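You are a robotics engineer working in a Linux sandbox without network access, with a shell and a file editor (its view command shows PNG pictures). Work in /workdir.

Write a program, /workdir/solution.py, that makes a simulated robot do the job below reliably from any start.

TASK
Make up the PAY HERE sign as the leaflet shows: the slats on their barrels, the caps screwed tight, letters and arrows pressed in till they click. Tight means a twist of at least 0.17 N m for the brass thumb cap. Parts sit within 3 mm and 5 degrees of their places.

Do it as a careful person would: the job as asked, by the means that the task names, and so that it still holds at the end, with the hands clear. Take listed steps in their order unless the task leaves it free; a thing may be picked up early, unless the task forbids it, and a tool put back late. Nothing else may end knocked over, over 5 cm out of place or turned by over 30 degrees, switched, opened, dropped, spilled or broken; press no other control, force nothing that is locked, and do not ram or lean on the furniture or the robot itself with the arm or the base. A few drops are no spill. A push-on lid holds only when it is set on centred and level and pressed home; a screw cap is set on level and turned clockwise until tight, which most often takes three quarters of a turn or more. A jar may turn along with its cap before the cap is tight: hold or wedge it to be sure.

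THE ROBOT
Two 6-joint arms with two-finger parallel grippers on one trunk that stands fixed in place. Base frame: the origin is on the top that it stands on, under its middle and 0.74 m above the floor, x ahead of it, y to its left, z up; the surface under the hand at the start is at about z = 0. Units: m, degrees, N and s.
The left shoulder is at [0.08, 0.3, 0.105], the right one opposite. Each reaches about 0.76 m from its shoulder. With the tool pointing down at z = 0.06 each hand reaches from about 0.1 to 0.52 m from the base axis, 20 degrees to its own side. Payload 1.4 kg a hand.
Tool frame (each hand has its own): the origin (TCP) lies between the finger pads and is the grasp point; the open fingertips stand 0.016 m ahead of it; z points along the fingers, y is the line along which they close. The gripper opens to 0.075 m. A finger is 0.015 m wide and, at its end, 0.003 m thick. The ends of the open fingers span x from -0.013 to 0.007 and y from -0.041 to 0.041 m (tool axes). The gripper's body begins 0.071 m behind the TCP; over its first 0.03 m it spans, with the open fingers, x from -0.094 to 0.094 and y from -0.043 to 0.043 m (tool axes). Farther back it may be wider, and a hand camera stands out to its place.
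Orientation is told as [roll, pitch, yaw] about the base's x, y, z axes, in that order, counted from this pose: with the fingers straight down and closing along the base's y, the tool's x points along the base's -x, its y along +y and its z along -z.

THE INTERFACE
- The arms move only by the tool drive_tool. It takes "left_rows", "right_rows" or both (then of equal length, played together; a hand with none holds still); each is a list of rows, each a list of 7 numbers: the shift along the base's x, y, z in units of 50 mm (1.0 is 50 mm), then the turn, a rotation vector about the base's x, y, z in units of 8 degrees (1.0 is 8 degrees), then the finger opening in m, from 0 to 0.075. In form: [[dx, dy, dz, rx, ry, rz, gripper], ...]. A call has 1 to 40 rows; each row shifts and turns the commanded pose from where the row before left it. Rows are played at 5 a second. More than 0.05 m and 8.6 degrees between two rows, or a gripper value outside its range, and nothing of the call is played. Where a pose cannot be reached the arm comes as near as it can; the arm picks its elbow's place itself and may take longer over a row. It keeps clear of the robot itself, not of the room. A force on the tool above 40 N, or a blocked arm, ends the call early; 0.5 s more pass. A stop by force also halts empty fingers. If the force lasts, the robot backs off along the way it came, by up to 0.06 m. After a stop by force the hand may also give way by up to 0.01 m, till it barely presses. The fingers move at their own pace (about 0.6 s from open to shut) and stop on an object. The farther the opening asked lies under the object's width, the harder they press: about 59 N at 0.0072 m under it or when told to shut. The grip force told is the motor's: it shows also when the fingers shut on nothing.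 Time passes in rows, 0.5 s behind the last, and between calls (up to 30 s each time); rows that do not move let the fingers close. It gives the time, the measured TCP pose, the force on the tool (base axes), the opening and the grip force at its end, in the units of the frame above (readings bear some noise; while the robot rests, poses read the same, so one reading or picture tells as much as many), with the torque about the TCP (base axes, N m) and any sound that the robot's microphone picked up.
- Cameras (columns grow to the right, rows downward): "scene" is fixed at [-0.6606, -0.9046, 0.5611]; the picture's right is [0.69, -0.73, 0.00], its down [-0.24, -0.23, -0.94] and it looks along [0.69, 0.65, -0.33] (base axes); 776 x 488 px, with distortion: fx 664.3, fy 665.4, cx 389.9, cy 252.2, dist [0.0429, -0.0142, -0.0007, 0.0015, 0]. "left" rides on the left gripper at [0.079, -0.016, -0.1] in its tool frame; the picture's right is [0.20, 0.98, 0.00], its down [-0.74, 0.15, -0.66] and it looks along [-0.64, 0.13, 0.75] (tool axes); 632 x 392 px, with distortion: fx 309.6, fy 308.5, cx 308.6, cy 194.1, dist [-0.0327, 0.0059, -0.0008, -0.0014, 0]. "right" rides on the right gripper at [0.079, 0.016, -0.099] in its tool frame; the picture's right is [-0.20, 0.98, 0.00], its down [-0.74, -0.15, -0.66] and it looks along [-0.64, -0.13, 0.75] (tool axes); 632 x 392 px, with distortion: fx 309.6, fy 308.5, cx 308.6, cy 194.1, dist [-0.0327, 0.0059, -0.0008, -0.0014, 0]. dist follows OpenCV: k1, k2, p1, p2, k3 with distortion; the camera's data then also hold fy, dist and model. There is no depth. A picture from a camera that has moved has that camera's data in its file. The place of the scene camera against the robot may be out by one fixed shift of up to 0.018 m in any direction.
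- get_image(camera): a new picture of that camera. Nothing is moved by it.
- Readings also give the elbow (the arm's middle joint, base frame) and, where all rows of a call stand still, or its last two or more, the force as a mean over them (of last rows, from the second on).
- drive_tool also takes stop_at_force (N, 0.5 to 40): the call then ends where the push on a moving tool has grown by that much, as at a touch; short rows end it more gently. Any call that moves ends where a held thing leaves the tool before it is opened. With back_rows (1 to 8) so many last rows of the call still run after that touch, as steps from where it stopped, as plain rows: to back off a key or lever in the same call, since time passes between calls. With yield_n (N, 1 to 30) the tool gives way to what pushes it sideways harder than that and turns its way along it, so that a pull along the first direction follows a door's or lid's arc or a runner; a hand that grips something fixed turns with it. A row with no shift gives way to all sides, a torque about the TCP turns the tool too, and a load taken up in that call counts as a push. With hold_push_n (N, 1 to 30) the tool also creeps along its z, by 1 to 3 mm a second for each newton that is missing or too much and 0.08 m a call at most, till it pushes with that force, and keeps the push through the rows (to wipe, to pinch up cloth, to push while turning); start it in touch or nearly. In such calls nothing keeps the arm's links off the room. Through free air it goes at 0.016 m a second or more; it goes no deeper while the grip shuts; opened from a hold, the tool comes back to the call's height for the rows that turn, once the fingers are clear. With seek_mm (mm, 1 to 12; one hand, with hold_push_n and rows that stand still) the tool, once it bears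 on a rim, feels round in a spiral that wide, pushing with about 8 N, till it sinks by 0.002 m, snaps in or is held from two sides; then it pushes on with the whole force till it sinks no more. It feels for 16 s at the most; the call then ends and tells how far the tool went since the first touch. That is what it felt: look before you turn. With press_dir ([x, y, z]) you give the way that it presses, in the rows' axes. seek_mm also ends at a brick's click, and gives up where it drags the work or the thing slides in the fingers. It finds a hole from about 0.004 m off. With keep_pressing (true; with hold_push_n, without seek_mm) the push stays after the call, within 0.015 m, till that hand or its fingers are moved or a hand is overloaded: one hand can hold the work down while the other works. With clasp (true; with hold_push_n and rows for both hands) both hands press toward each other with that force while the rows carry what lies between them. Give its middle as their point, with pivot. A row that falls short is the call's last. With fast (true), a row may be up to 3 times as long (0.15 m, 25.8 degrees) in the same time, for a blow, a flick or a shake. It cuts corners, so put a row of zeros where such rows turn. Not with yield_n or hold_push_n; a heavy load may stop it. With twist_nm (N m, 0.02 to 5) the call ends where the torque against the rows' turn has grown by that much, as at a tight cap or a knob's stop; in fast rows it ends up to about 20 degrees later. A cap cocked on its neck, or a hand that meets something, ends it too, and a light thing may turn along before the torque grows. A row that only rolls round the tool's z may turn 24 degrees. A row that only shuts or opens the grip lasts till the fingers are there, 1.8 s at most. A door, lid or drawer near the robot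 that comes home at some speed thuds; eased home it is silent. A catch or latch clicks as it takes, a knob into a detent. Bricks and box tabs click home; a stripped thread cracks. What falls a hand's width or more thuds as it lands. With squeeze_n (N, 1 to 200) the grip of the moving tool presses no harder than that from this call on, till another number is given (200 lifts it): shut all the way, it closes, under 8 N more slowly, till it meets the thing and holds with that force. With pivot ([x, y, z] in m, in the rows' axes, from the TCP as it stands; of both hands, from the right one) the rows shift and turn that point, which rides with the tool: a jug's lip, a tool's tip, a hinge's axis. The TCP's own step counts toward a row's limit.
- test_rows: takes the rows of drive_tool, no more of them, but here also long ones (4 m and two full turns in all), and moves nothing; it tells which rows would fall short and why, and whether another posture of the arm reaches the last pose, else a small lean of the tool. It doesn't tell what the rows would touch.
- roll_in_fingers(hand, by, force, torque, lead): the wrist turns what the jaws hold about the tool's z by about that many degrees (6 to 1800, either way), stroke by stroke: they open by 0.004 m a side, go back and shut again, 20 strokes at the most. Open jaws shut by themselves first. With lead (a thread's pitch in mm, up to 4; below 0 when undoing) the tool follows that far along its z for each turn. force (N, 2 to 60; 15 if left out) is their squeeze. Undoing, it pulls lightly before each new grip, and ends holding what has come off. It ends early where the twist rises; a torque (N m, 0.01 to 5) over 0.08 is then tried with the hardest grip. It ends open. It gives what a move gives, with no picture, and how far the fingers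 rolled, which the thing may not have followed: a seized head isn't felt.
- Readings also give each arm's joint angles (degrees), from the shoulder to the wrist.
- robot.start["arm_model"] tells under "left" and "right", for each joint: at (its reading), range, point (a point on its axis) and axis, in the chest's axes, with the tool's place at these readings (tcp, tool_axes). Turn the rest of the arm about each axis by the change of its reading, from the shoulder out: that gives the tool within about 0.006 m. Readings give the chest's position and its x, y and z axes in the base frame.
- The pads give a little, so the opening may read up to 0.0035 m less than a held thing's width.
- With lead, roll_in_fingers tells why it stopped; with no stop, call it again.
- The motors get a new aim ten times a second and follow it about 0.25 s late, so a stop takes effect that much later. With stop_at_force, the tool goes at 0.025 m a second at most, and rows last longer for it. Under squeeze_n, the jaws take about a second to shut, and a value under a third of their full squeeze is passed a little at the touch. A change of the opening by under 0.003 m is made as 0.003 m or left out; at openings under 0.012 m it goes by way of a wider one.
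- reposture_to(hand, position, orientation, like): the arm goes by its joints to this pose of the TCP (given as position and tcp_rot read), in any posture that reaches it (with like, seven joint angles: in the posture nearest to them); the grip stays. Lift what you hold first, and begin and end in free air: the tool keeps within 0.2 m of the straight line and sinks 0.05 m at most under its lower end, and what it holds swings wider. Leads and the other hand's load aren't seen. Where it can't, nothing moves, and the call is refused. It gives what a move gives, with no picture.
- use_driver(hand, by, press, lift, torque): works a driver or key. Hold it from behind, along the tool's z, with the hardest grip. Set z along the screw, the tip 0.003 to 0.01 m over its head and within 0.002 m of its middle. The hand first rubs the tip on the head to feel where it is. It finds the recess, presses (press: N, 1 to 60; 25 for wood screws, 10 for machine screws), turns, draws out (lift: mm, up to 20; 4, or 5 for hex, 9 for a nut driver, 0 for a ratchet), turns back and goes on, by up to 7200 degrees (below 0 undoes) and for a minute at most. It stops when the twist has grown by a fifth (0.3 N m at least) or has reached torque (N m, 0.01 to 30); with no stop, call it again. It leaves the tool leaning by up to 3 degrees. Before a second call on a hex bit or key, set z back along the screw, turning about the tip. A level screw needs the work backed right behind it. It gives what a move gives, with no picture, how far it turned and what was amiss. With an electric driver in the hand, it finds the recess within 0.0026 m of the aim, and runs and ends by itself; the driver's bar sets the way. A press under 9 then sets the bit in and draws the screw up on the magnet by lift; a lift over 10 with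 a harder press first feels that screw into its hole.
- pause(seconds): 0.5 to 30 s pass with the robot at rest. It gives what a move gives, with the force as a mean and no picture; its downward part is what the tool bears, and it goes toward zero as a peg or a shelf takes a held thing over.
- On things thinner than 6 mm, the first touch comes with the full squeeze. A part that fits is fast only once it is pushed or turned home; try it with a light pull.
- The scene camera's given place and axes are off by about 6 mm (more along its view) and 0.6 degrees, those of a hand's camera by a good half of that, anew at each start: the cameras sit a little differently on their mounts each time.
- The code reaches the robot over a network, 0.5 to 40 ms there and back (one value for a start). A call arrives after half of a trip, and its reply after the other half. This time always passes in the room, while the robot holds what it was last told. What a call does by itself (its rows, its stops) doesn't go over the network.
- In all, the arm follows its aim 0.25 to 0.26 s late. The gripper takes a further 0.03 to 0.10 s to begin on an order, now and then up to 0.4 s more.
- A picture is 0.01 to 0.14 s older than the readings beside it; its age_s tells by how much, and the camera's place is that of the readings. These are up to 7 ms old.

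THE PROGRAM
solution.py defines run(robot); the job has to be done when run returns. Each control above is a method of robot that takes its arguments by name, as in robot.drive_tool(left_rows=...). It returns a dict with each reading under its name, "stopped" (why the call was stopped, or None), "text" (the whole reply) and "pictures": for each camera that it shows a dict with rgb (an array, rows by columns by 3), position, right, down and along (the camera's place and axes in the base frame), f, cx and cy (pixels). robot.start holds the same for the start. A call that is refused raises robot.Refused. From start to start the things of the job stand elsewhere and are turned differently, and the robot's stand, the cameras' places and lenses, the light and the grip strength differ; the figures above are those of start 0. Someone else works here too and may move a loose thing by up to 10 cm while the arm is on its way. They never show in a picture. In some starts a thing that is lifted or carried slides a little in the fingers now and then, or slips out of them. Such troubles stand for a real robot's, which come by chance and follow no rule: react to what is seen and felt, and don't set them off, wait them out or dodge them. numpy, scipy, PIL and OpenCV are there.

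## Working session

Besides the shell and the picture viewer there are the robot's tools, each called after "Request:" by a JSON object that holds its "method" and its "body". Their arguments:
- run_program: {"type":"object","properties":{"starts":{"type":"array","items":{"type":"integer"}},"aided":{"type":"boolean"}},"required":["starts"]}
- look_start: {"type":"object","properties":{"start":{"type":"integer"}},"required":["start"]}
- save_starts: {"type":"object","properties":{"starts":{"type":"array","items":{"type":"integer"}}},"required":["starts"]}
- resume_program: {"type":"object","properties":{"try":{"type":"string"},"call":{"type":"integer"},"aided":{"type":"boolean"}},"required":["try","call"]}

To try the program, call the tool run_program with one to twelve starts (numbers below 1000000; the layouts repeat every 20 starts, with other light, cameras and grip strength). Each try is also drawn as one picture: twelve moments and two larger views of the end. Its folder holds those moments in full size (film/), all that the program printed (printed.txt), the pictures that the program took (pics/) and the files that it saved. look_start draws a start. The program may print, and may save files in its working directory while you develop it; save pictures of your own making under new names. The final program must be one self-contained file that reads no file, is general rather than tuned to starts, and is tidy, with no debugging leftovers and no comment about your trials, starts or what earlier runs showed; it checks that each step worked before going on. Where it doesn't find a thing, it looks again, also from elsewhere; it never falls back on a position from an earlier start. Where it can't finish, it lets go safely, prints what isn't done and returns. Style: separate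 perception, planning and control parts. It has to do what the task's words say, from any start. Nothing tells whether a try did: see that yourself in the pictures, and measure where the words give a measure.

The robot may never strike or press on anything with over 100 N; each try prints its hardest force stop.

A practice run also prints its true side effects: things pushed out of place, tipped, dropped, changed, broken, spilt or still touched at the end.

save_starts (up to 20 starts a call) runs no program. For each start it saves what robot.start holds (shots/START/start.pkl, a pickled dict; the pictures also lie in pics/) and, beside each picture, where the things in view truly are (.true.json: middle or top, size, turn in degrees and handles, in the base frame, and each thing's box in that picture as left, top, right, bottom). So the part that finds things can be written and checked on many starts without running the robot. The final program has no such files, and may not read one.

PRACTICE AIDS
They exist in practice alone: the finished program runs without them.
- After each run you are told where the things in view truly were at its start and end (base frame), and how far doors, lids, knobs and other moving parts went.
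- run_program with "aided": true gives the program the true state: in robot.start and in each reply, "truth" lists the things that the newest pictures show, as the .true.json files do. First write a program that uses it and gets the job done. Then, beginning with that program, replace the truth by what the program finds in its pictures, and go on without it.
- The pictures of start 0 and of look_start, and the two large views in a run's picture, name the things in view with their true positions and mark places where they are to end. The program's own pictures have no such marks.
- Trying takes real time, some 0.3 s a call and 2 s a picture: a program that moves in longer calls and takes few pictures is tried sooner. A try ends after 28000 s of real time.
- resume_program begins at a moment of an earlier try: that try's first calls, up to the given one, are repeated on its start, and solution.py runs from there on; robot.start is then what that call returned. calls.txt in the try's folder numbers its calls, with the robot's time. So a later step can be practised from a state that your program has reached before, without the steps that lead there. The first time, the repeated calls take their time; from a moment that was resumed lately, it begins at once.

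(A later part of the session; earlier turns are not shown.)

```bash
cd /workdir; cat src/40_tracking.py src/45_estimator.py
```

```text
# =====================================================================
# Perception: pictures, and fitting a model's edges to them
# =====================================================================

# Colour mixes that grow as an edge is crossed from the inside out; ANY takes every change.
RED_FALLS, RED_RISES, BLUE_FALLS = (-1, 0, 0), (1, 0, 0), (0, 0, -1)
REDNESS_FALLS, YELLOW_FALLS, LIGHT_RISES, ANY = (-0.7, 0.7, 0), (-0.5, -0.2, 0.7), (0.33, 0.33, 0.33), (0, 0, 0)
HIDDEN = 9.0


@dataclass
class Edges:
    """Points on a model's edges, with the edge's direction, its outside and its colour change."""
    points: np.ndarray
    along: np.ndarray
    outward: np.ndarray
    mix: np.ndarray

    def __len__(self):
        return len(self.points)

    def __getitem__(self, keep):
        return Edges(self.points[keep], self.along[keep], self.outward[keep], self.mix[keep])

    def mixed(self, mix):
        return Edges(self.points, self.along, self.outward, np.broadcast_to(mix, self.points.shape))

    def facing(self, eye):
        """Which points have their side face turned to the eye."""
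        sight = eye - self.points
        return np.sum(sight * self.outward, axis=1) / norm(sight)

    @staticmethod
    def join(parts):
        return Edges(*(np.vstack([getattr(p, name) for p in parts]) for name in ("points", "along", "outward", "mix")))


def line_edges(start, end, outward, spacing, mix, margin=0.0012):
    length = norm(end - start)
    margin = min(margin, length / 2)
    count = max(1, int((length - 2 * margin) / spacing + 1))
    along = (end - start) / length
    points = start + along * (margin + (np.arange(count)[:, None] + 0.5) / count * (length - 2 * margin))
    return Edges(points, *(np.tile(v, (count, 1)).astype(float) for v in (along, outward, mix)))


def ring_edges(ring, z, spacing, mix, margin=0.0012):
    ring = at_height(ring, z)
    return Edges.join([line_edges(a, b, np.cross(b - a, (0, 0, 1)) / norm(b - a), spacing, mix, margin)
                       for a, b in zip(ring, np.roll(ring, -1, axis=0))])


def circle_edges(centre, z, radius, count, mix):
    outward = at_height(circle(1.0, count), 0)
    return Edges(outward * radius + (*centre, z), np.cross((0, 0, 1), outward), outward, np.tile(mix, (count, 1)))


def cylinder_sides(centre, top, bottom, radius, eye, mix):
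    sight = eye[:2] - centre
    spread_angle = np.arccos(min(1.0, radius / max(norm(sight), 1e-6)))
    sides = []
    for sign in (-1, 1):
        outward = rz(np.arctan2(sight[1], sight[0]) + sign * spread_angle)[:, 0]
        sides.append(line_edges(outward * radius + (*centre, top), outward * radius + (*centre, bottom),
                                outward, 0.002, mix))
    return Edges.join(sides)


LETTER_EDGES = {kind: Edges.join([ring_edges(ring, 0, 0.0022, BLUE_FALLS) for ring in rings])
                for kind, rings in OUTLINES.items()}
SLAT_RIM = ring_edges(footprint("oak"), 0, 0.008, ANY, 0.003)
SLAT_HOLES = {slat: Edges.join([circle_edges(c, 0, PEG_HOLE_RADIUS, 8, RED_RISES) for c in peg_holes(slat)]
                               + [circle_edges((x, 0), 0, END_HOLE_RADIUS, 14, RED_RISES) for x in (-STUD_X, STUD_X)])
              for slat in SLATS}
PLATE_RIM = ring_edges(footprint("plate"), 0, 0.008, RED_RISES, 0.003)
TOP_MARKS = [np.array([(-5.3, 71.8), (5.3, 71.8), (0, 82.8)]) * MM + (x, 0) for x in (-0.0196, 0.0196)]
PLATE_MARKS = Edges.join([ring_edges(mark, 0, 0.002, RED_FALLS, 0.002) for mark in TOP_MARKS])


@functools.lru_cache(maxsize=None)
def letter_mask(kind):
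    mask = np.zeros((120, 120), np.uint8)
    return cv2.fillPoly(mask, [np.round(ring[:, ::-1] * 2000 + 60).astype(np.int32) for ring in OUTLINES[kind]], 1)


def rounded_edges(rim, z, inward, eye):
    """Where the rounded edge at the height z shows as an outline; inward is the way along z into the body."""
    sight = eye - rim.points - (0, 0, z)
    angle = np.arctan2(np.abs(np.sum(sight * rim.outward, axis=1)), sight[:, 2])[:, None]
    shift = (np.cos(angle) - 1) * rim.outward + (1 - np.sin(angle)) * np.array([0, 0, inward])
    return replace(rim, points=rim.points + (0, 0, z) + LETTER_ROUNDING * shift)


def outline_edges(kind, eye):
    """The edges by which a part stands out from whatever lies behind it, as in the fingers."""
    if kind not in LETTERS:
        edges = model_edges(kind, eye)
        return edges.mixed(ANY) if kind in BRASS else edges
    rim = LETTER_EDGES[kind].mixed(REDNESS_FALLS if kind == "arrow" else ANY)
    side_pixels = rim.facing(eye) * LETTER_BODY * 310 / norm(eye)
    top, foot = rounded_edges(rim, 0, -1, eye), rounded_edges(rim, -LETTER_BODY, 1, eye)
    sight = (eye - foot.points)[:, :2] / (eye[2] + LETTER_BODY)
    way = (foot.points + rim.outward * 0.0012)[:, :2] + sight * np.linspace(0.2, 1.1, 5)[:, None, None] * LETTER_BODY
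    cells = np.clip(np.round(way * 2000 + 60).astype(int), 0, 119)
    free = ~letter_mask(kind)[cells[..., 0], cells[..., 1]].any(axis=0)
    return Edges.join([top[side_pixels < 0.3], foot[free & (side_pixels > 3)]])


def model_edges(kind, eye):
    """The edges of a part that show from the point eye, given in the part's axes."""
    if kind == "arrow":
        rim = LETTER_EDGES[kind]
        facing = rim.facing(eye)
        foot = Edges(rim.points - (0, 0, LETTER_BODY), rim.along, rim.outward, rim.mix)
        return Edges.join([rim[facing < -0.02].mixed(REDNESS_FALLS), rim[facing > 0.15].mixed(RED_FALLS),
                           foot[facing > 0.15].mixed(REDNESS_FALLS)])
    if kind in LETTERS:
        return LETTER_EDGES[kind]
    if kind in BRASS:
        radius, bevel = (BARREL_RADIUS, 0) if kind == "barrel" else (CAP_RADIUS, 0.0006)
        rim = circle_edges((0, 0), -bevel, radius - bevel / 2, 36, YELLOW_FALLS)
        foot = circle_edges((0, 0), bevel / 2 - HEIGHT[kind], radius, 36, YELLOW_FALLS)
        parts = [rim[rim.facing(eye) < 0], foot[foot.facing(eye) > 0.05],
                 cylinder_sides(np.zeros(2), -bevel, -HEIGHT[kind], radius, eye, YELLOW_FALLS)]
        if kind == "barrel":
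            parts += [circle_edges((0, 0), 0, BORE_RADIUS, 20, RED_RISES), rim[rim.facing(eye) > 0.15].mixed(RED_FALLS)]
        return Edges.join(parts)
    if kind in SLATS:
        facing = SLAT_RIM.facing(eye)
        against_top = YELLOW_FALLS if kind == "oak" else ANY
        return Edges.join([SLAT_HOLES[kind], SLAT_RIM[facing < -0.01].mixed(against_top),
                           SLAT_RIM[facing > 0.45].mixed(RED_FALLS)])
    facing = PLATE_RIM.facing(eye)
    studs = [circle_edges(c, STUD_LENGTH, STUD_RADIUS - 0.0009, 12, BLUE_FALLS) for c in STUDS]
    return Edges.join([PLATE_RIM[facing < -0.01], PLATE_RIM[facing > 0.45].mixed((0, -1, 0)), PLATE_MARKS] + studs)


def finger_edges(eye, opening):
    """The outline of both fingers, in the tool's axes."""
    parts = []
    for side in (-1, 1):
        outer = finger_points(FINGER_OUTER, side, opening)
        pad_shows = (eye[1] - side * opening / 2) * side < 0
        inner = finger_points(FINGER_BACK if pad_shows else FINGER_FRONT, side, opening)
        parts += [line_edges(a, b, (0, side, 0), 0.002, LIGHT_RISES, 0.002) for a, b in zip(outer[:2], outer[1:3])]
        if opening > 0.008:
            parts += [line_edges(a, b, (0, -side, 0), 0.003, LIGHT_RISES, 0.003) for a, b in zip(inner, inner[1:])]
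        tip = finger_points([(FINGER_OUTER[0] + FINGER_FRONT[0]) / 2] * 3, side, opening)
        parts.append(Edges(tip, *(np.tile(v, (3, 1)) for v in ((0, 1.0, 0), (0, 0, 1.0), LIGHT_RISES))))
    edges = Edges.join(parts)
    return edges[edges.points[:, 2] > -0.045]


class View:
    """A hand camera's picture, with the arm's readings at that moment."""

    def __init__(self, hand, picture, opening, lag=0.0):
        self.hand, self.opening, self.lag = hand, opening, lag
        self.rgb = np.asarray(picture["rgb"], np.uint8)
        self.focal = np.array([picture["f"], picture.get("fy", picture["f"])])
        self.centre = np.array([picture["cx"], picture["cy"]])
        self.dist = np.array(picture.get("dist", np.zeros(5)), float)
        axes = Rotation.from_matrix(np.c_[picture["right"], picture["down"], picture["along"]]).as_matrix()
        self.camera = pose(axes, picture["position"])   # as read; replaced by the estimate
        self.q = inverse(hand, self.camera @ inv(CAMERA_MOUNT[hand]))
        self.mount = CAMERA_MOUNT[hand]
        self.white = np.full(3, 150.0, np.float32)   # the table's colour

    def colours(self, blur):
        """The picture with the table's colour as 1."""
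        return cv2.GaussianBlur(self.rgb / self.white, (0, 0), blur)

    @functools.lru_cache(maxsize=2)
    def slopes(self):
        smooth = self.colours(0.8) * 150
        return [cv2.Sobel(smooth, cv2.CV_32F, 1 - k, k, scale=1 / 8) for k in (0, 1)]

    @property
    def tool(self):
        return self.camera @ inv(self.mount)

    def project(self, points):
        """Pixels for points in the camera's axes; those far outside the picture stay outside."""
        depth = np.maximum(points[..., 2], 0.005)
        x, y = points[..., 0] / depth, points[..., 1] / depth
        k1, k2, p1, p2 = self.dist[:4]
        r2 = np.minimum(x * x + y * y, 3.0)
        radial = 1 + k1 * r2 + k2 * r2 * r2
        xc, yc = np.clip(x, -2, 2), np.clip(y, -2, 2)
        u = x * radial + 2 * p1 * xc * yc + p2 * (r2 + 2 * xc * xc)
        v = y * radial + p1 * (r2 + 2 * yc * yc) + 2 * p2 * xc * yc
        return np.stack([u, v], axis=-1) * self.focal + self.centre

    def pixels(self, points):
        return self.project(apply(inv(self.camera), points))

    def ground(self, pixels, z):
        """The points at the height z that lie behind these pixels."""
        K = np.array([[self.focal[0], 0, self.centre[0]], [0, self.focal[1], self.centre[1]], [0, 0, 1]])
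        plane = cv2.undistortPoints(np.asarray(pixels, float).reshape(-1, 1, 2), K, self.dist)[:, 0]
        rays = at_height(plane, 1) @ self.camera[:3, :3].T
        return self.camera[:3, 3] + rays * ((z - self.camera[2, 3]) / np.minimum(rays[:, 2], -0.05))[:, None]

    @staticmethod
    def sample(image, pixels, method=cv2.INTER_LINEAR, outside=0.0):
        """The image's values at an array of pixels."""
        grid = pixels.reshape(-1, 2).astype(np.float32)
        count = len(grid)
        grid = np.vstack([grid, np.zeros((1024 - count % 1024, 2), np.float32)]).reshape(-1, 1024, 2)
        values = cv2.remap(image, grid, None, method, borderValue=outside)
        return values.reshape(-1, *image.shape[2:])[:count].reshape(pixels.shape[:-1] + image.shape[2:])

    def shows(self, cover, inside):
        """Which of these points, given in the camera's axes, nothing hides."""
        height = inside @ self.camera[2, :3] + self.camera[2, 3]
        over = self.sample(cover, self.project(inside), cv2.INTER_NEAREST, HIDDEN)
        return (over < height + 0.002) & (inside[..., 2] > 0.02)

    def change(self, pixels, normals, mix):
        """How fast the colour mix grows along the normals."""
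        slope = sum(self.sample(image, pixels) * normals[..., k:k + 1] for k, image in enumerate(self.slopes()))
        return np.where(np.any(mix, axis=-1), np.sum(slope * mix, axis=-1), 0.5 * norm(slope))

    def blot(self, cover, inside, height, grow):
        if inside[:, 2].min() > 0.01:
            hull = cv2.convexHull(np.clip(self.project(inside), -3000, 3000).round().astype(np.int32))
            cv2.fillConvexPoly(cover, hull, height)
            cv2.polylines(cover, [hull], True, height, 2 * grow + 1)

    def cover(self, bodies=(), grow=3):
        """For each pixel, the height of what stands in front: the gripper or one of these clouds of points."""
        cover = np.full(self.rgb.shape[:2], HIDDEN, np.float32)
        cover[3:-3, 3:-3] = -1
        for body in sorted(bodies, key=lambda points: points[:, 2].max()):
            self.blot(cover, apply(inv(self.camera), body), float(body[:, 2].max()), grow)
        cover[:3] = cover[-3:] = cover[:, :3] = cover[:, -3:] = HIDDEN
        tip = np.vstack([FINGER_OUTER[:2], FINGER_FRONT[:2], FINGER_BACK[:2]])
        root = np.vstack([FINGER_OUTER[1:], FINGER_FRONT[1:], FINGER_BACK[1:]])
        half = max(0.048, self.opening / 2 + 0.026)
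        rack = [(x, y, z) for x in (0.0, 0.009) for y in (-half, half) for z in (-0.060, -0.09)]
        for piece in [finger_points(piece, side, self.opening) for piece in (tip, root) for side in (-1, 1)] + [rack]:
            self.blot(cover, apply(inv(self.mount), piece), HIDDEN, grow)
        return cover

    def trace(self, edges, X):
        """The pixels of a model's edges and their outward normals, for its pose X in the camera."""
        pixels = self.project(apply(X, edges.points))
        along = self.project(apply(X, edges.points + edges.along * 1e-4)) - pixels
        outward = self.project(apply(X, edges.points + edges.outward * 1e-4)) - pixels
        normals = along[:, ::-1] * (1, -1) / np.maximum(norm(along), 1e-9)[:, None]
        return pixels, normals * np.where(np.sum(normals * outward, axis=1) < 0, -1, 1)[:, None]


@dataclass
class Fit:
    """A model's pose in the camera; the picture alone says weight @ change + misfit = 0."""
    X: np.ndarray
    weight: np.ndarray
    misfit: np.ndarray
    found: float      # share of the visible edge points that were met
    shown: float      # share of the edge points that are visible
    count: int
    scatter: float    # pixels
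    strain: float     # how much picture and prior disagree


def edge_search(view, pixels, normals, mix, reach):
    """Offsets along the normals to the nearest clear edges, and their strengths."""
    offsets = np.arange(-reach - 0.5, reach + 0.6, 0.5)
    lines = pixels[:, None] + normals[:, None] * offsets[:, None]
    aside = normals[:, None, ::-1] * (1, -1)
    slope = sum(view.change(lines + k * aside, normals[:, None], mix[:, None]) for k in (-1, 0, 1)) / 3
    before, here, after = slope[:, :-2], slope[:, 1:-1], slope[:, 2:]
    merit = np.where((here >= before) & (here > after), np.sqrt(np.maximum(here, 0)), 0)
    best = np.argmax(merit * np.exp(-0.5 * (offsets[1:-1] / reach) ** 2), axis=1)
    rows = np.arange(len(best))
    last = len(offsets) - 1
    low, peak, high = (slope[rows, np.clip(best + k, 0, last)] for k in (-1, 1, 3))
    fine = np.clip(0.5 * (low - high) / np.minimum(low - 2 * peak + high, -1e-6), -0.5, 0.5)
    return offsets[best + 1] + fine, merit[rows, best] ** 2


def fit_edges(view, edges_from, start, sigma, cover, reaches=(6, 3, 2, 1.5), prior=None):
    """Fits a model to the picture from the pose start; prior and sigma say what is known without it."""
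    X, prior = start, start if prior is None else prior
    belief = np.diag(1 / sigma) if np.ndim(sigma) == 1 else np.linalg.cholesky(np.linalg.inv(sigma)).T
    belief = np.block([[belief, np.zeros((6, 1))], [np.zeros((1, 6)), 1 / 0.2]])
    for reach in reaches:
        edges = edges_from(inv(X)[:3, 3])
        pixels, normals = view.trace(edges, X)
        seen = view.shows(cover, apply(X, edges.points))
        if seen.sum() < 10:
            return None
        edges, pixels, normals = edges[seen], pixels[seen], normals[seen]
        offset, strength = edge_search(view, pixels, normals, edges.mix, reach)
        clear = np.clip((strength - 0.8) / 2.5, 0, 1)
        target = pixels + normals * offset[:, None]
        noise = 0.25 * np.sqrt(max(1.0, clear.sum() / 40))
        bloom = 0.0
        for width in (reach, max(0.5 * reach, 0.9), max(0.35 * reach, 0.8)):
            inside = apply(X, edges.points)
            residual = np.sum(normals * (view.project(inside) - target), axis=1) + bloom
            pull = normals * view.focal / inside[:, 2:]
            pull = np.c_[pull, -np.sum(pull * inside[:, :2], axis=1) / inside[:, 2]] @ X[:3, :3]
            w = np.sqrt(clear) * np.clip(1 - (residual / (1.5 * width)) ** 2, 0, 1) / noise
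            J = np.c_[pull, np.cross(edges.points, pull), np.ones(len(w))] * w[:, None]
            off = np.r_[difference(prior, X), bloom]
            change = -np.linalg.solve(J.T @ J + belief.T @ belief, J.T @ (residual * w) + belief.T @ belief @ off)
            X, bloom = X @ step(change[:6]), bloom + change[6]
    residual = residual + (J @ change) / np.maximum(w, 1e-9)
    rows = np.vstack([np.c_[J[:, 6], J[:, :6], residual * w], np.r_[belief[6, 6], np.zeros(6), belief[6, 6] * bloom]])
    reduced = np.linalg.qr(rows, mode="r")[1:7, 1:]
    met = (clear > 0.2) & (np.abs(residual) < 0.9)
    scatter = float(np.sqrt(np.mean(residual[met] ** 2))) if met.any() else 9.0
    strain = float(np.sum(reduced[:, 6] ** 2) + np.sum((belief[:6, :6] @ difference(prior, X)) ** 2))
    return Fit(X, reduced[:, :6], reduced[:, 6], float(met.mean()), float(seen.mean()), int(met.sum()), scatter, strain)


def best_match(view, edges_from, candidates, cover, soft=5.0):
    """The candidate pose (in the camera) whose edges meet the picture's best, and its score from 0 to 1."""
    candidates = np.asarray(candidates)
    edges = edges_from(inv(candidates[len(candidates) // 2])[:3, 3])
    edges = edges[::max(1, len(edges) // 70)]
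    turns, shifts = candidates[:, :3, :3].transpose(0, 2, 1), candidates[:, None, :3, 3]
    pixels, along, outward = (view.project(p @ turns + shifts) for p in (
        edges.points, edges.points + edges.along * 1e-4, edges.points + edges.outward * 1e-4))
    normals = (along - pixels)[..., ::-1] * (1, -1)
    normals /= np.maximum(norm(normals), 1e-9)[..., None]
    normals *= np.sign(np.sum(normals * (outward - pixels), axis=-1))[..., None]
    seen = view.shows(cover, edges.points @ turns + shifts)
    merit = np.clip(np.tanh(view.change(pixels, normals, edges.mix) / soft), -0.3, 1)
    score = np.sum(merit * seen, axis=1) / np.maximum(seen.sum(axis=1), max(8, 0.7 * seen.sum(axis=1).max()))
    return candidates[np.argmax(score)], float(score.max())


def jiggled(T, shift, pace, yaws=(0.0,)):
    """Poses on a grid round T, shifted in its own plane and turned about its own z."""
    steps = np.arange(-round(shift / pace), round(shift / pace) + 1) * pace
    turned = np.array([T @ pose(rz(yaw)) for yaw in yaws])
    poses = np.repeat(turned[None], len(steps) ** 2, axis=0)
    poses[:, :, :3, 3] += (np.array(list(itertools.product(steps, steps))) @ T[:3, :2].T)[:, None]
    return poses.reshape(-1, 4, 4)


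# =====================================================================
# Perception: where the hands, the plate and the slats truly are
#
# The readings come from the motors and are off by some degrees. A Kalman
# filter learns each arm's errors from pictures of the plate and the slats.
# =====================================================================

OFFSETS, PLAY, SAG, MOUNT, STAND, DRIFT = slice(0, 6), 6, slice(7, 10), slice(10, 16), slice(16, 22), slice(22, 28)
ARM_SPREAD = np.r_[np.array([0.6, 0.7, 0.5, 2.5, 1.5, 2.2, 0.06, 0.2, 0.1, 0.3]) * DEG, spread(1.8, 3.6, 0.35, 0.35),
                   np.array([10, 3, 2.5]) * MM, np.array([0.4, 1.0, 0.1]) * DEG, spread(0.5, 0.5, 0.15, 0.15)]
USUAL_PLAY = 0.12 * DEG
LANDMARKS = ("plate",) + SLATS


class Estimator:
    def __init__(self):
        size = len(ARM_SPREAD)
        self.errors = {hand: np.zeros(size) for hand in HANDS}
        self.poses = {}
        self.place = {hand: slice(i * size, (i + 1) * size) for i, hand in enumerate(HANDS)}
        self.place.update({name: slice(2 * size + 6 * i, 2 * size + 6 * i + 6) for i, name in enumerate(LANDMARKS)})
        self.P = np.diag(np.r_[ARM_SPREAD, ARM_SPREAD, np.zeros(6 * len(LANDMARKS))] ** 2)
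        self.last_q = {}

    @staticmethod
    def _joint_errors(q, lag, errors):
        forearm = np.sin(q[1] + q[2] - ELBOW_BEND)
        load = np.array([np.sin(q[1]), forearm - 1, np.sin(q[1] + q[2] + q[3])])
        return errors[OFFSETS] + np.r_[-(USUAL_PLAY + errors[PLAY]) * lag, errors[SAG] * load, 0, 0]

    @staticmethod
    def _stand(hand, errors):
        return pose(None, BASE[hand]) @ step(errors[STAND]) @ pose(None, -BASE[hand])

    def tool(self, hand, q, lag, errors=None):
        """The true pose of the tool at the joint readings q."""
        errors = self.errors[hand] if errors is None else errors
        return self._stand(hand, errors) @ forward(hand, q + self._joint_errors(q, lag, errors)) @ step(errors[DRIFT])

    def joints(self, hand, T, lag=0.0):
        """The joint readings at which the tool truly has the pose T, or an array of poses."""
        errors = self.errors[hand]
        q = inverse(hand, inv(self._stand(hand, errors)) @ T @ inv(step(errors[DRIFT])))
        return q - (errors[OFFSETS] if q.ndim > 1 else self._joint_errors(q - errors[OFFSETS], lag, errors))

    def mount(self, hand, errors=None):
        return CAMERA_MOUNT[hand] @ step((self.errors[hand] if errors is None else errors)[MOUNT])

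    def camera(self, view, errors=None):
        return self.tool(view.hand, view.q, view.lag, errors) @ self.mount(view.hand, errors)

    def refresh(self, view):
        view.camera, view.mount = self.camera(view), self.mount(view.hand)

    def admit(self, view):
        """Takes up a new picture: what the model leaves unexplained fades with the way gone."""
        way = norm(view.q - self.last_q.get(view.hand, view.q))
        self.last_q[view.hand] = view.q
        kept = 0.85 * np.exp(-way / (25 * DEG))
        drift = np.arange(len(self.P))[self.place[view.hand]][DRIFT]
        self.errors[view.hand][DRIFT] *= kept
        self.P[drift] *= kept
        self.P[:, drift] *= kept
        self.P[drift, drift] += (1 - kept ** 2) * ARM_SPREAD[DRIFT] ** 2
        self.refresh(view)

    def put(self, name, T, sigma):
        """Sets a landmark anew."""
        self.poses[name] = T
        self.P[self.place[name]] = self.P[:, self.place[name]] = 0
        self.loosen(name, sigma)

    def loosen(self, name, sigma):
        self.P[self.place[name], self.place[name]] += np.diag(sigma ** 2)

    def _predict(self, view, name):
        """A landmark's pose in the camera (the fingers', for name None) and its derivative by the state."""
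        H = np.zeros((6, len(self.P)))
        arm = H[:, self.place[view.hand]]
        if name is None:
            X = inv(self.mount(view.hand))
            arm[:, MOUNT] = -adjoint(inv(X))
            return X, H
        camera = self.camera(view)
        X = inv(camera) @ self.poses[name]
        for k, nudge in enumerate(np.eye(len(ARM_SPREAD)) * 1e-6):
            D = inv(camera) @ self.camera(view, self.errors[view.hand] + nudge)
            arm[:, k] = np.array([*D[:3, 3], D[2, 1], D[0, 2], D[1, 0]]) / 1e-6
        H = -adjoint(inv(X)) @ H
        H[:, self.place[name]] = np.eye(6)
        return X, H

    def expect(self, view, name):
        """The expected pose in the camera, with its covariance."""
        X, H = self._predict(view, name)
        return X, H @ self.P @ H.T + np.eye(6) * 1e-10

    def surprise(self, view, name, fit):
        X, covariance = self.expect(view, name)
        miss = fit.weight @ difference(fit.X, X) + fit.misfit
        return float(miss @ np.linalg.solve(fit.weight @ covariance @ fit.weight.T + np.eye(6), miss))

    def observe(self, view, name, fit):
        taken = np.zeros(len(self.P))
        for _ in range(2):
            X, H = self._predict(view, name)
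            H = fit.weight @ H
            gain = self.P @ H.T @ np.linalg.inv(H @ self.P @ H.T + np.eye(6))
            change = gain @ (H @ taken - fit.weight @ difference(fit.X, X) - fit.misfit) - taken
            taken += change
            for hand in HANDS:
                self.errors[hand] += change[self.place[hand]]
            for mark in self.poses:
                self.poses[mark] = self.poses[mark] @ step(change[self.place[mark]])
        rest = np.eye(len(self.P)) - gain @ H
        self.P = rest @ self.P @ rest.T + gain @ gain.T
        self.refresh(view)
```

```bash
cd /workdir; cat src/50_finding.py src/55_world.py
```

```text
# =====================================================================
# Perception: finding things without knowing where they are
# =====================================================================

def disc(diameter):
    size = int(diameter) // 2 * 2 + 1
    return cv2.getStructuringElement(cv2.MORPH_ELLIPSE, (size, size))


@dataclass
class Grid:
    """A level raster; rows run along x and columns along y."""
    corner: np.ndarray
    shape: tuple
    pace: float

    def points(self, z):
        cells = np.moveaxis(np.indices(self.shape), 0, -1) * self.pace + self.corner
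        return np.dstack([cells, np.full(self.shape, z)])

    def cells(self, points):
        return np.round((np.asarray(points)[..., :2] - self.corner) / self.pace).astype(int)

    def value(self, image, points):
        cells = np.clip(self.cells(np.nan_to_num(points)), 0, np.array(self.shape) - 1)
        return image[cells[..., 0], cells[..., 1]]

    def hull(self, points, margin=0.0):
        """The mask of the cells under the points' hull."""
        mask = np.zeros(self.shape, np.uint8)
        outline = cv2.convexHull(self.cells(points)[:, ::-1].astype(np.int32))
        cv2.fillConvexPoly(mask, outline, 1)
        cv2.polylines(mask, [outline], True, 1, int(2 * margin / self.pace) + 1)
        return mask > 0


BENCH = Grid(np.array([-0.15, -0.9]), (240, 450), 0.004)
FINE = Grid(BENCH.corner, (480, 900), 0.002)


def steep(view, points):
    """Which points the camera looks down on, from not too far."""
    sight = view.camera[:3, 3] - points
    return (sight[..., 2] > 0.5 * norm(sight)) & (norm(sight) < 0.55)


def from_above(view, image, grid, z, cover):
    """The image laid out on the grid at the height z, and where it is known."""
    points = grid.points(z)
    inside = apply(inv(view.camera), points)
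    return view.sample(image, view.project(inside)), view.shows(cover, inside) & steep(view, points)


def table_colour(views):
    """The commonest pale colour ahead of the robot."""
    ahead = Grid(np.array([0.1, -0.5]), (40, 100), 0.01)
    colours = np.vstack([colour[known] for colour, known in (
        from_above(view, view.rgb, ahead, 0, view.cover(grow=6)) for view in views)]).astype(np.float32) + 1
    pale = colours[colours.max(axis=1) < 1.45 * colours.min(axis=1)]
    return np.median(pale[pale[:, 1] > 0.7 * np.percentile(pale[:, 1], 75)], axis=0)


def dark_spots(view, cover, z):
    """Where on a top at the height z there are small black discs."""
    red = view.colours(0.7)[..., 0]
    around = cv2.morphologyEx(red, cv2.MORPH_OPEN, disc(3))
    around = cv2.morphologyEx(around, cv2.MORPH_CLOSE, disc(np.clip(4.5 / (view.camera[2, 3] - z), 11, 41)))
    dark = ((red < 0.62 * around) & (around > 0.35)).astype(np.uint8)
    _, _, stats, centres = cv2.connectedComponentsWithStats(dark)
    width, height, area = stats[1:, 2:].T
    good = (area >= 4) & (area > 0.5 * width * height) & (width < 2.5 * height) & (height < 2.5 * width)
    if not good.any():
        return np.zeros((0, 2))
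    points = view.ground(centres[1:][good], z)
    return points[steep(view, points) & view.shows(cover, apply(inv(view.camera), points)), :2]


def slat_guesses(slat, spots, count=3):
    """Poses that lay the slat's holes on the most spots, each as x, y, yaw and scale."""
    holes = np.vstack([peg_holes(slat), [(-STUD_X, 0), (STUD_X, 0)]]) @ (1, 1j)
    spots = spots[:90] @ (1, 1j)
    a, b = np.triu_indices(len(holes), 1)
    i, j = np.nonzero(np.abs(np.abs(spots[:, None] - spots) - 0.11) < 0.06)
    factor = (spots[j] - spots[i])[:, None] / (holes[b] - holes[a])
    pair, model = np.nonzero(np.abs(np.abs(factor) - 1) < 0.08)
    factor = factor[pair, model]
    origin = spots[i[pair]] - factor * holes[a[model]]
    if not len(origin):
        return []
    laid = origin[:, None] + factor[:, None] * holes
    miss, nearest = cKDTree(np.c_[spots.real, spots.imag]).query(np.dstack([laid.real, laid.imag]),
                                                                 distance_upper_bound=0.003)
    merit = np.clip(1 - (miss / 0.004) ** 2, 0, 1).sum(axis=1)
    guesses = []
    while len(guesses) < count and merit.max() > 4.2:
        best = np.argmax(merit)
        met = np.isfinite(miss[best])
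        turned, middle = np.polyfit(holes[met], spots[nearest[best, met]], 1)
        guesses.append((middle.real, middle.imag, np.angle(turned), abs(turned)))
        merit[(np.abs(origin - middle) < 0.01) & (np.abs(factor - turned) < 0.2)] = merit[best] = 0
    return guesses


def find_slat(view, slat, cover, z=SLAT_SIZE[2]):
    """The slat's fit in this picture, found by the pattern of its holes."""
    eye = view.camera[:3, 3]
    for x, y, yaw, scale in slat_guesses(slat, dark_spots(view, cover, z)):
        T = flat(*(eye + (np.array([x, y, z]) - eye) / scale), yaw)
        fit = fit_edges(view, functools.partial(model_edges, slat), inv(view.camera) @ T, spread(5, 10, 4, 3), cover,
                        (4, 3, 2, 1.5, 1.5))
        if fit and fit.found > 0.7 and fit.shown > 0.3:
            return fit
    return None


def plate_guess(views):
    """The rough pose of the biggest green patch, with its far side as the top."""
    votes = np.zeros(BENCH.shape)
    for view in views:
        colour, known = from_above(view, view.colours(1.5), BENCH, PLATE_SIZE[2], view.cover())
        green = (colour[..., 1] > 1.25 * colour[..., 0]) & (colour[..., 1] > 0.2)
        votes += known * np.where(green, 1, -0.6)
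    patch = cv2.morphologyEx((votes > 0).astype(np.uint8), cv2.MORPH_OPEN, np.ones((2, 2), np.uint8))
    count, labels, stats, _ = cv2.connectedComponentsWithStats(cv2.morphologyEx(patch, cv2.MORPH_CLOSE, disc(5)))
    if count < 2:
        return None
    points = BENCH.points(0)[labels == 1 + np.argmax(stats[1:, cv2.CC_STAT_AREA])][:, :2]
    middle, size, angle = cv2.minAreaRect(points.astype(np.float32))
    if abs(max(size) - PLATE_SIZE[0]) > 0.04 or abs(min(size) - PLATE_SIZE[1]) > 0.04:
        return None
    yaw = angle * DEG + (np.pi / 2 if size[0] < size[1] else 0)
    return flat(*middle, PLATE_SIZE[2], yaw % np.pi - np.pi)


def leaflet_pose(grey):
    """Where the leaflet stands, told by its foot: a long dark line between the table and the paler paper."""
    along = np.linspace(-0.5, 0.5, 40) * (LEAFLET_WIDTH - 0.02)
    ends = [(x, side * (LEAFLET_WIDTH / 2 + inward), -np.sign(inward) / 12) for x in (0.012, 0.02, 0.028)
            for side in (-1, 1) for inward in (-0.02, -0.012, 0.016, 0.024)]
    pattern = np.array([(x, y, weight / 40) for y in along for x, weight in ((-0.016, 0.6), (-0.004, -2), (0.012, 1.4))] + ends)
    middles = Grid(np.array([0.35, -0.4]), (90, 200), BENCH.pace).points(0)[..., :2].reshape(-1, 2)
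    best = (0.15, None)
    for yaw in np.arange(-12, 12.1, 1) * DEG:
        score = BENCH.value(grey, middles[:, None] + pattern[:, :2] @ rz(yaw)[:2, :2].T) @ pattern[:, 2]
        if score.max() > best[0]:
            best = (score.max(), flat(*middles[np.argmax(score)], 0, yaw))
    return best[1]


def fixed_heights(views, flat_things):
    """The height map of what stands on the bench and is no part: boxes, leaflet, letter holder and the robot's feet."""
    total, seen, brown = np.zeros(BENCH.shape), np.zeros(BENCH.shape), np.ones(BENCH.shape, bool)
    for view in views:
        colour, known = from_above(view, view.colours(1.0), BENCH, 0, view.cover(grow=6))
        total, seen = total + known * colour[..., 1], seen + known
        brown &= ~known | (colour[..., 0] > 1.3 * colour[..., 2])
    taken = np.any([BENCH.hull(points, 0.016) for points in flat_things], axis=0)
    brown = cv2.morphologyEx((brown & (seen > 0) & ~taken).astype(np.uint8), cv2.MORPH_CLOSE, disc(3))
    count, labels = cv2.connectedComponents(cv2.morphologyEx(brown, cv2.MORPH_OPEN, np.ones((2, 2), np.uint8)))
    spots = np.vstack([dark_spots(view, view.cover(), PEGBOARD_HEIGHT) for view in views])
    holes = np.bincount(BENCH.value(labels, spots), minlength=count)
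    cells = BENCH.points(0)
    heights = np.zeros(BENCH.shape)
    for label in range(1, count):
        patch = cells[labels == label][:, :2].astype(np.float32)
        area = len(patch) * BENCH.pace ** 2
        if holes[label] > 12 and 0.02 < area < 0.05:
            heights[BENCH.hull(cv2.boxPoints(cv2.minAreaRect(patch)))] = PEGBOARD_HEIGHT
        elif area > 0.003:
            heights[BENCH.hull(patch) if area < 0.07 else labels == label] = BOX_HEIGHT
    grey = np.where((seen > 0) & ~taken & (heights == 0), total / np.maximum(seen, 1), 1.0)
    leaflet = leaflet_pose(np.clip(grey, 0.55, 1.4))
    if leaflet is not None:
        behind, aside, _ = np.moveaxis(apply(inv(leaflet), cells), -1, 0)
        under = (behind > -0.004) & (np.abs(aside) < LEAFLET_WIDTH / 2 + 0.004)
        heights[under] = np.minimum(0.02 + behind[under] / np.tan(LEAFLET_LEAN), 0.35)
    for hand in HANDS:
        offset = cells - BASE[hand]
        heights[(np.abs(offset[..., 0]) < 0.04) & (np.abs(offset[..., 1]) < 0.105)] = 0.004
        heights[norm(offset[..., :2]) < 0.045] = 0.16
    heights[norm(cells[..., :2]) < 0.056] = 0.04
    heights[(cells[..., 0] < 0.035) & (np.abs(cells[..., 1]) < 0.04)] = 0.6
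    return heights


def part_tint(colour, kind):
    """How much each pixel has the colour of this kind of part."""
    red, green, blue = np.moveaxis(colour, -1, 0) + 0.03
    if kind in BRASS:
        return (np.minimum(red, green) - blue) / (green + blue)
    return (red - green) / (red + green) if kind == "arrow" else blue / 2


def part_seeds(view, cover):
    """Points where the picture has a small white, red or brass patch, each with the kinds it may be."""
    colour = view.colours(1.0)
    per_metre = view.focal[0] / max(view.camera[2, 3] - 0.02, 0.1)
    white = tuple(kind for kind in LETTERS if kind != "arrow")
    seeds = []
    for kinds, width, least, contrast in ((white, 0.022, 0.8, 0.085), (("arrow",), 0.045, 0.6, 0.1), (BRASS, 0.042, 0.6, 0.11)):
        tint = part_tint(colour, kinds[0])
        size = int(width * per_metre)
        patches = cv2.morphologyEx(tint, cv2.MORPH_TOPHAT, np.ones((size, size), np.uint8)) > contrast
        patches &= (cover < HIDDEN) & (tint > {white: 0.5, ("arrow",): 0.19, BRASS: 0.17}[kinds])
        patches = cv2.morphologyEx(patches.astype(np.uint8), cv2.MORPH_OPEN, disc(0.0035 * per_metre))
        _, _, stats, centres = cv2.connectedComponentsWithStats(patches)
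        centres = centres[1:][stats[1:, cv2.CC_STAT_AREA] > least * 1e-4 * per_metre ** 2]
        points = view.ground(centres, 0.016) if len(centres) else []
        seeds += [(point, kinds) for point in points if steep(view, point)]
    return seeds


STENCIL, STENCIL_YAWS = Grid(np.full(2, -0.030), (41, 41), 0.0015), np.arange(0, 360, 7.5) * DEG


@functools.lru_cache(maxsize=None)
def stencils(kind):
    """For each yaw, +1 inside the letter and -1 in a band around it."""
    fine = Grid(STENCIL.corner - 0.0005, (123, 123), 0.0005)
    result = []
    for yaw in STENCIL_YAWS:
        shape = np.zeros(fine.shape, np.uint8)
        cv2.fillPoly(shape, [fine.cells(ring @ rz(yaw)[:2, :2].T)[:, ::-1].astype(np.int32) for ring in OUTLINES[kind]], 1)
        signed = 2.0 * shape - cv2.dilate(shape, disc(17))
        result.append(cv2.resize(signed, STENCIL.shape, interpolation=cv2.INTER_AREA).ravel())
    return np.array(result, np.float32)


def letter_guesses(view, point, kinds, z, count=3):
    """The kinds, places and yaws whose stencils agree best with the picture round this point."""
    patch = Grid(point[:2] + STENCIL.corner - 10 * STENCIL.pace, (61, 61), STENCIL.pace)
    tint = view.sample(part_tint(view.colours(0.8), kinds[0]), view.pixels(patch.points(z)))
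    windows = np.lib.stride_tricks.sliding_window_view(tint, STENCIL.shape).reshape(21 * 21, -1).T
    guesses = []
    for kind in kinds:
        signed = stencils(kind)
        weight = np.abs(signed) / np.abs(signed).sum(axis=1, keepdims=True)
        centred = np.sign(signed) - np.sum(weight * np.sign(signed), axis=1, keepdims=True)
        variance = (weight @ windows ** 2 - (weight @ windows) ** 2 + 1e-4) * np.sum(weight * centred ** 2, axis=1)[:, None]
        agreement = (weight * centred) @ windows / np.sqrt(variance)
        for _ in range(2):
            turned, window = np.unravel_index(np.argmax(agreement), agreement.shape)
            middle = point[:2] + (np.array(divmod(window, 21)) - 10) * STENCIL.pace
            guesses.append((float(agreement.max()), kind, *middle, STENCIL_YAWS[turned]))
            agreement[np.abs(wrap(STENCIL_YAWS - STENCIL_YAWS[turned])) < 40 * DEG] = -1
    guesses.sort(reverse=True)
    return [guess[1:] for guess in guesses[:count] if guess[0] > max(0.5, guesses[0][0] - 0.12)]


def measure(view, kind, guess, cover, shift=0.003, turned=6 * DEG, sigma=None):
    """The pose and fit of a part that lies near the pose guess."""
    edges_from = functools.partial(model_edges, kind)
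    expected = inv(view.camera) @ guess
    pace = max(1.3 * norm(expected[:3, 3]) / view.focal[0], shift / 10)
    yaws = (0,) if kind in BRASS else np.linspace(-turned, turned, 2 * int(turned / (3 * DEG)) + 1)
    start, _ = best_match(view, edges_from, inv(view.camera) @ jiggled(guess, shift, pace, yaws), cover)
    if sigma is None:
        sigma = spread(5, 0.6, 3 if kind in LEAN else 0.7, 8)
    fit = fit_edges(view, edges_from, start, sigma, cover, (3, 2, 1.5))
    return (view.camera @ fit.X, fit) if fit else (guess, None)


def quality(fit):
    if fit is None:
        return 0.0
    return fit.found * min(1.0, 0.1 + fit.shown) - 0.3 * max(0.0, fit.scatter - 0.2) - min(0.1, 0.002 * fit.strain)


# =====================================================================
# Perception: the state of the bench
# =====================================================================

@dataclass(eq=False)
class Slot:
    """A part's place in the finished sign, given in the axes of the plate or of a slat."""
    kind: str
    carrier: str
    offset: np.ndarray
    done: bool = False


@dataclass(eq=False)
class Part:
    kind: str
    pose: np.ndarray
    quality: float = 1.0


def sign_slots():
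    """All places of the sign, in the leaflet's order."""
    slots = [Slot("barrel", "plate", flat(*stud, BARREL_HEIGHT)) for stud in STUDS]
    slots += [Slot(slat, "plate", flat(0, ROW_Y[slat], SLAT_TOP)) for slat in SLATS]
    slots += [Slot("cap", "plate", flat(*stud, SLAT_TOP + CAP_HEIGHT)) for stud in STUDS]
    return slots + [Slot(kind, slat, flat(letter_x(slat, i), 0, LETTER_BODY))
                    for slat in SLATS for i, kind in enumerate(ROWS[slat])]


class World:
    def __init__(self):
        self.estimator = Estimator()
        self.slots = sign_slots()
        self.loose = []          # small parts that lie about
        self.lifted = set()      # slats that are not at rest
        self.lost = set()        # landmarks that the last picture should have shown and did not
        self.fixed = np.zeros(BENCH.shape)
        self.white = {}

    # ----- what is where

    def place_of(self, slot):
        return self.estimator.poses[slot.carrier] @ slot.offset

    def landmarks(self):
        return [name for name in LANDMARKS if name in self.estimator.poses and name not in self.lifted]

    def bodies(self, without=None):
        """Clouds of points round everything that belongs to the job."""
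        poses = self.estimator.poses
        things = [(name, poses[name]) for name in self.landmarks() if name != getattr(without, "kind", None)]
        things += [(part.kind, part.pose) for part in self.loose if part is not without]
        things += [(slot.kind, self.place_of(slot)) for slot in self.slots
                   if slot.done and slot.kind not in SLATS and slot is not without]
        studs = [np.vstack([at_height(circle(STUD_RADIUS, 8, stud), z) for z in (0, STUD_LENGTH)])
                 for stud in STUDS if "plate" in poses]
        return [apply(T, corners(kind)) for kind, T in things] + [apply(poses["plate"], stud) for stud in studs]

    def heights(self, without=None):
        heights = BENCH.value(self.fixed, FINE.points(0)).astype(np.float32)
        for body in self.bodies(without):
            area = FINE.hull(body)
            heights[area] = np.maximum(heights[area], body[:, 2].max())
        return heights

    def rests(self, kind, x, y, yaw):
        """The poses in which a part may lie at this place."""
        floor = float(BENCH.value(self.fixed, (x, y)))
        floor = floor if floor <= PEGBOARD_HEIGHT else 0.0
        holed = floor == PEGBOARD_HEIGHT
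        for name in self.landmarks():
            T = self.estimator.poses[name]
            if np.all(np.abs(apply(inv(T), (x, y, 0))[:2]) < footprint(name).max(axis=0)) and T[2, 3] > floor:
                floor, holed = T[2, 3], name in SLATS
        poses = [resting(kind, x, y, yaw, floor)]
        if kind in LEAN:
            poses.append(flat(x, y, floor + HEIGHT[kind], yaw))
        if holed and kind in LETTERS:
            poses.append(flat(x, y, floor + LETTER_BODY, yaw))
        return [moved(T, (x - T[0, 3], y - T[1, 3], 0)) for T in poses]

    # ----- plate and slats

    def set_out(self, views):
        """Learns the arms' errors and the whole bench from the first pictures."""
        estimator = self.estimator
        for hand in HANDS:
            self.white[hand] = table_colour([view for view in views if view.hand == hand])
        for view in views:
            view.white = self.white[view.hand]
            estimator.admit(view)
            self.check_mount(view)
            for slat in SLATS:
                self.find_slat(view, slat)
        self.find_plate(views)
        for view in views:
            estimator.admit(view)
            self.track(view, ("plate",))
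        self.fixed = fixed_heights(views, [apply(estimator.poses[name], corners(name)) for name in self.landmarks()])
        for view in views:
            self.spot_parts(view)

    def check_mount(self, view):
        X, covariance = self.estimator.expect(view, None)
        fit = fit_edges(view, functools.partial(finger_edges, opening=view.opening), X, covariance,
                        np.full(view.rgb.shape[:2], -1, np.float32), (10, 6, 3, 2, 1.5))
        if fit and fit.found > 0.88:
            self.estimator.observe(view, None, replace(fit, weight=fit.weight / 3, misfit=fit.misfit / 3))

    def find_slat(self, view, slat):
        fit = find_slat(view, slat, view.cover())
        if fit is None:
            return False
        if slat not in self.landmarks() or self.estimator.surprise(view, slat, fit) > 80:
            T = view.camera @ fit.X
            self.estimator.put(slat, flat(*T[:2, 3], SLAT_SIZE[2], yaw_of(T)), spread(50, 0.1, 0.03, 10))
            self.lifted.discard(slat)
        self.estimator.observe(view, slat, fit)
        return True

    def find_plate(self, views):
        guess = plate_guess(views)
        if guess is None:
            return False
        marks = [sum(best_match(view, lambda eye: PLATE_MARKS, inv(view.camera) @ jiggled(T, 0.008, 0.001), view.cover())[1] ** 3
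                     for view in views) for T in (guess, guess @ pose(rz(np.pi)))]
        self.estimator.put("plate", guess @ pose(rz(np.pi * (marks[1] > 1.5 * marks[0]))), spread(5, 0.1, 0.03, 1.5))
        return True

    def track(self, view, names, held=()):
        """Fits the landmarks where they are expected."""
        cover = view.cover(self.bodies() + list(held), grow=4)
        self.lost = set()
        for name in names:
            X, covariance = self.estimator.expect(view, name)
            sure = np.sqrt(np.trace(covariance[:3, :3])) < 0.003
            for widen, reaches in ((1, (4, 3, 2, 1.5) if sure else (8, 6, 4, 3, 2, 1.5)), (9, (14, 10, 7, 4, 3, 2, 1.5))):
                slack = np.diag(spread(2, 0, 0, 0.6) ** 2) * (widen - 1)
                fit = fit_edges(view, functools.partial(model_edges, name), X, covariance + slack, cover, reaches)
                if fit is None or fit.count / max(fit.found, 0.01) < 25 and fit.shown < 0.2:
                    break
                log('  track', name, (round(fit.found, 2), round(fit.shown, 2), fit.count), 'sur', round(self.estimator.surprise(view, name, fit)))  #D
                log_fit(view, name, fit.X)  #D
                if fit.found > 0.7:
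                    if self.estimator.surprise(view, name, fit) > 50:
                        self.estimator.loosen(name, spread(10, 0.5, 0.2, 3))
                    self.estimator.observe(view, name, fit)
                    break
            else:
                self.lost.add(name)

    def take_in(self, view, holds):
        view.white = self.white[view.hand]
        self.estimator.admit(view)
        self.track(view, self.landmarks(), [apply(view.tool @ hold.inside, corners(hold.part.kind)) for hold in holds])

    def lift(self, part):
        if part.kind in SLATS:
            self.lifted.add(part.kind)
        else:
            self.loose.remove(part)

    # ----- small parts

    def identify(self, view, point, kinds, cover):
        """The part that explains the patch at this point best."""
        if kinds == BRASS:
            guesses = [(kind, *view.ground(view.pixels(point), HEIGHT[kind] * 0.6 + self.rests(kind, *point[:2], 0)[0][2, 3]
                                           - HEIGHT[kind])[0, :2], 0.0) for kind in kinds]
        else:
            z = self.rests("E", *point[:2], 0)[-1][2, 3]
            point = view.ground(view.pixels(point), z)[0]
            guesses = [(*guess, z) for guess in letter_guesses(view, point, kinds, z)]
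        best = None
        for kind, x, y, yaw, *z in guesses:
            for guess in self.rests(kind, x, y, yaw):
                if z:
                    guess[:3, 3] = view.ground(view.pixels(np.array([x, y, *z])), guess[2, 3])[0]
                T, fit = measure(view, kind, guess, cover, 0.006 if kind in BRASS else 0.003)
                if fit and (best is None or quality(fit) > best.quality):
                    best = Part(kind, T, quality(fit))
        return best

    def spot_parts(self, view, held=()):
        """Adds the loose parts that this picture shows."""
        cover = view.cover(list(held))
        mounted = [self.place_of(slot) for slot in self.slots if slot.done and slot.kind not in SLATS]
        for point, kinds in part_seeds(view, cover):
            known = [part for part in self.loose if norm(part.pose[:2, 3] - point[:2]) < 0.022 and part.kind in kinds]
            if BENCH.value(self.fixed, point) > 0.03 or any(part.quality > 0.96 for part in known):
                continue
            part = self.identify(view, point, kinds, cover)
            if part is None or part.quality < 0.66 or any(gap(T, part.pose) < 0.015 for T in mounted):
                continue
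            rivals = [other for other in self.loose if gap(other.pose, part.pose) < 0.018]
            if all(part.quality > other.quality for other in rivals):
                self.loose = [other for other in self.loose if other not in rivals] + [part]
```

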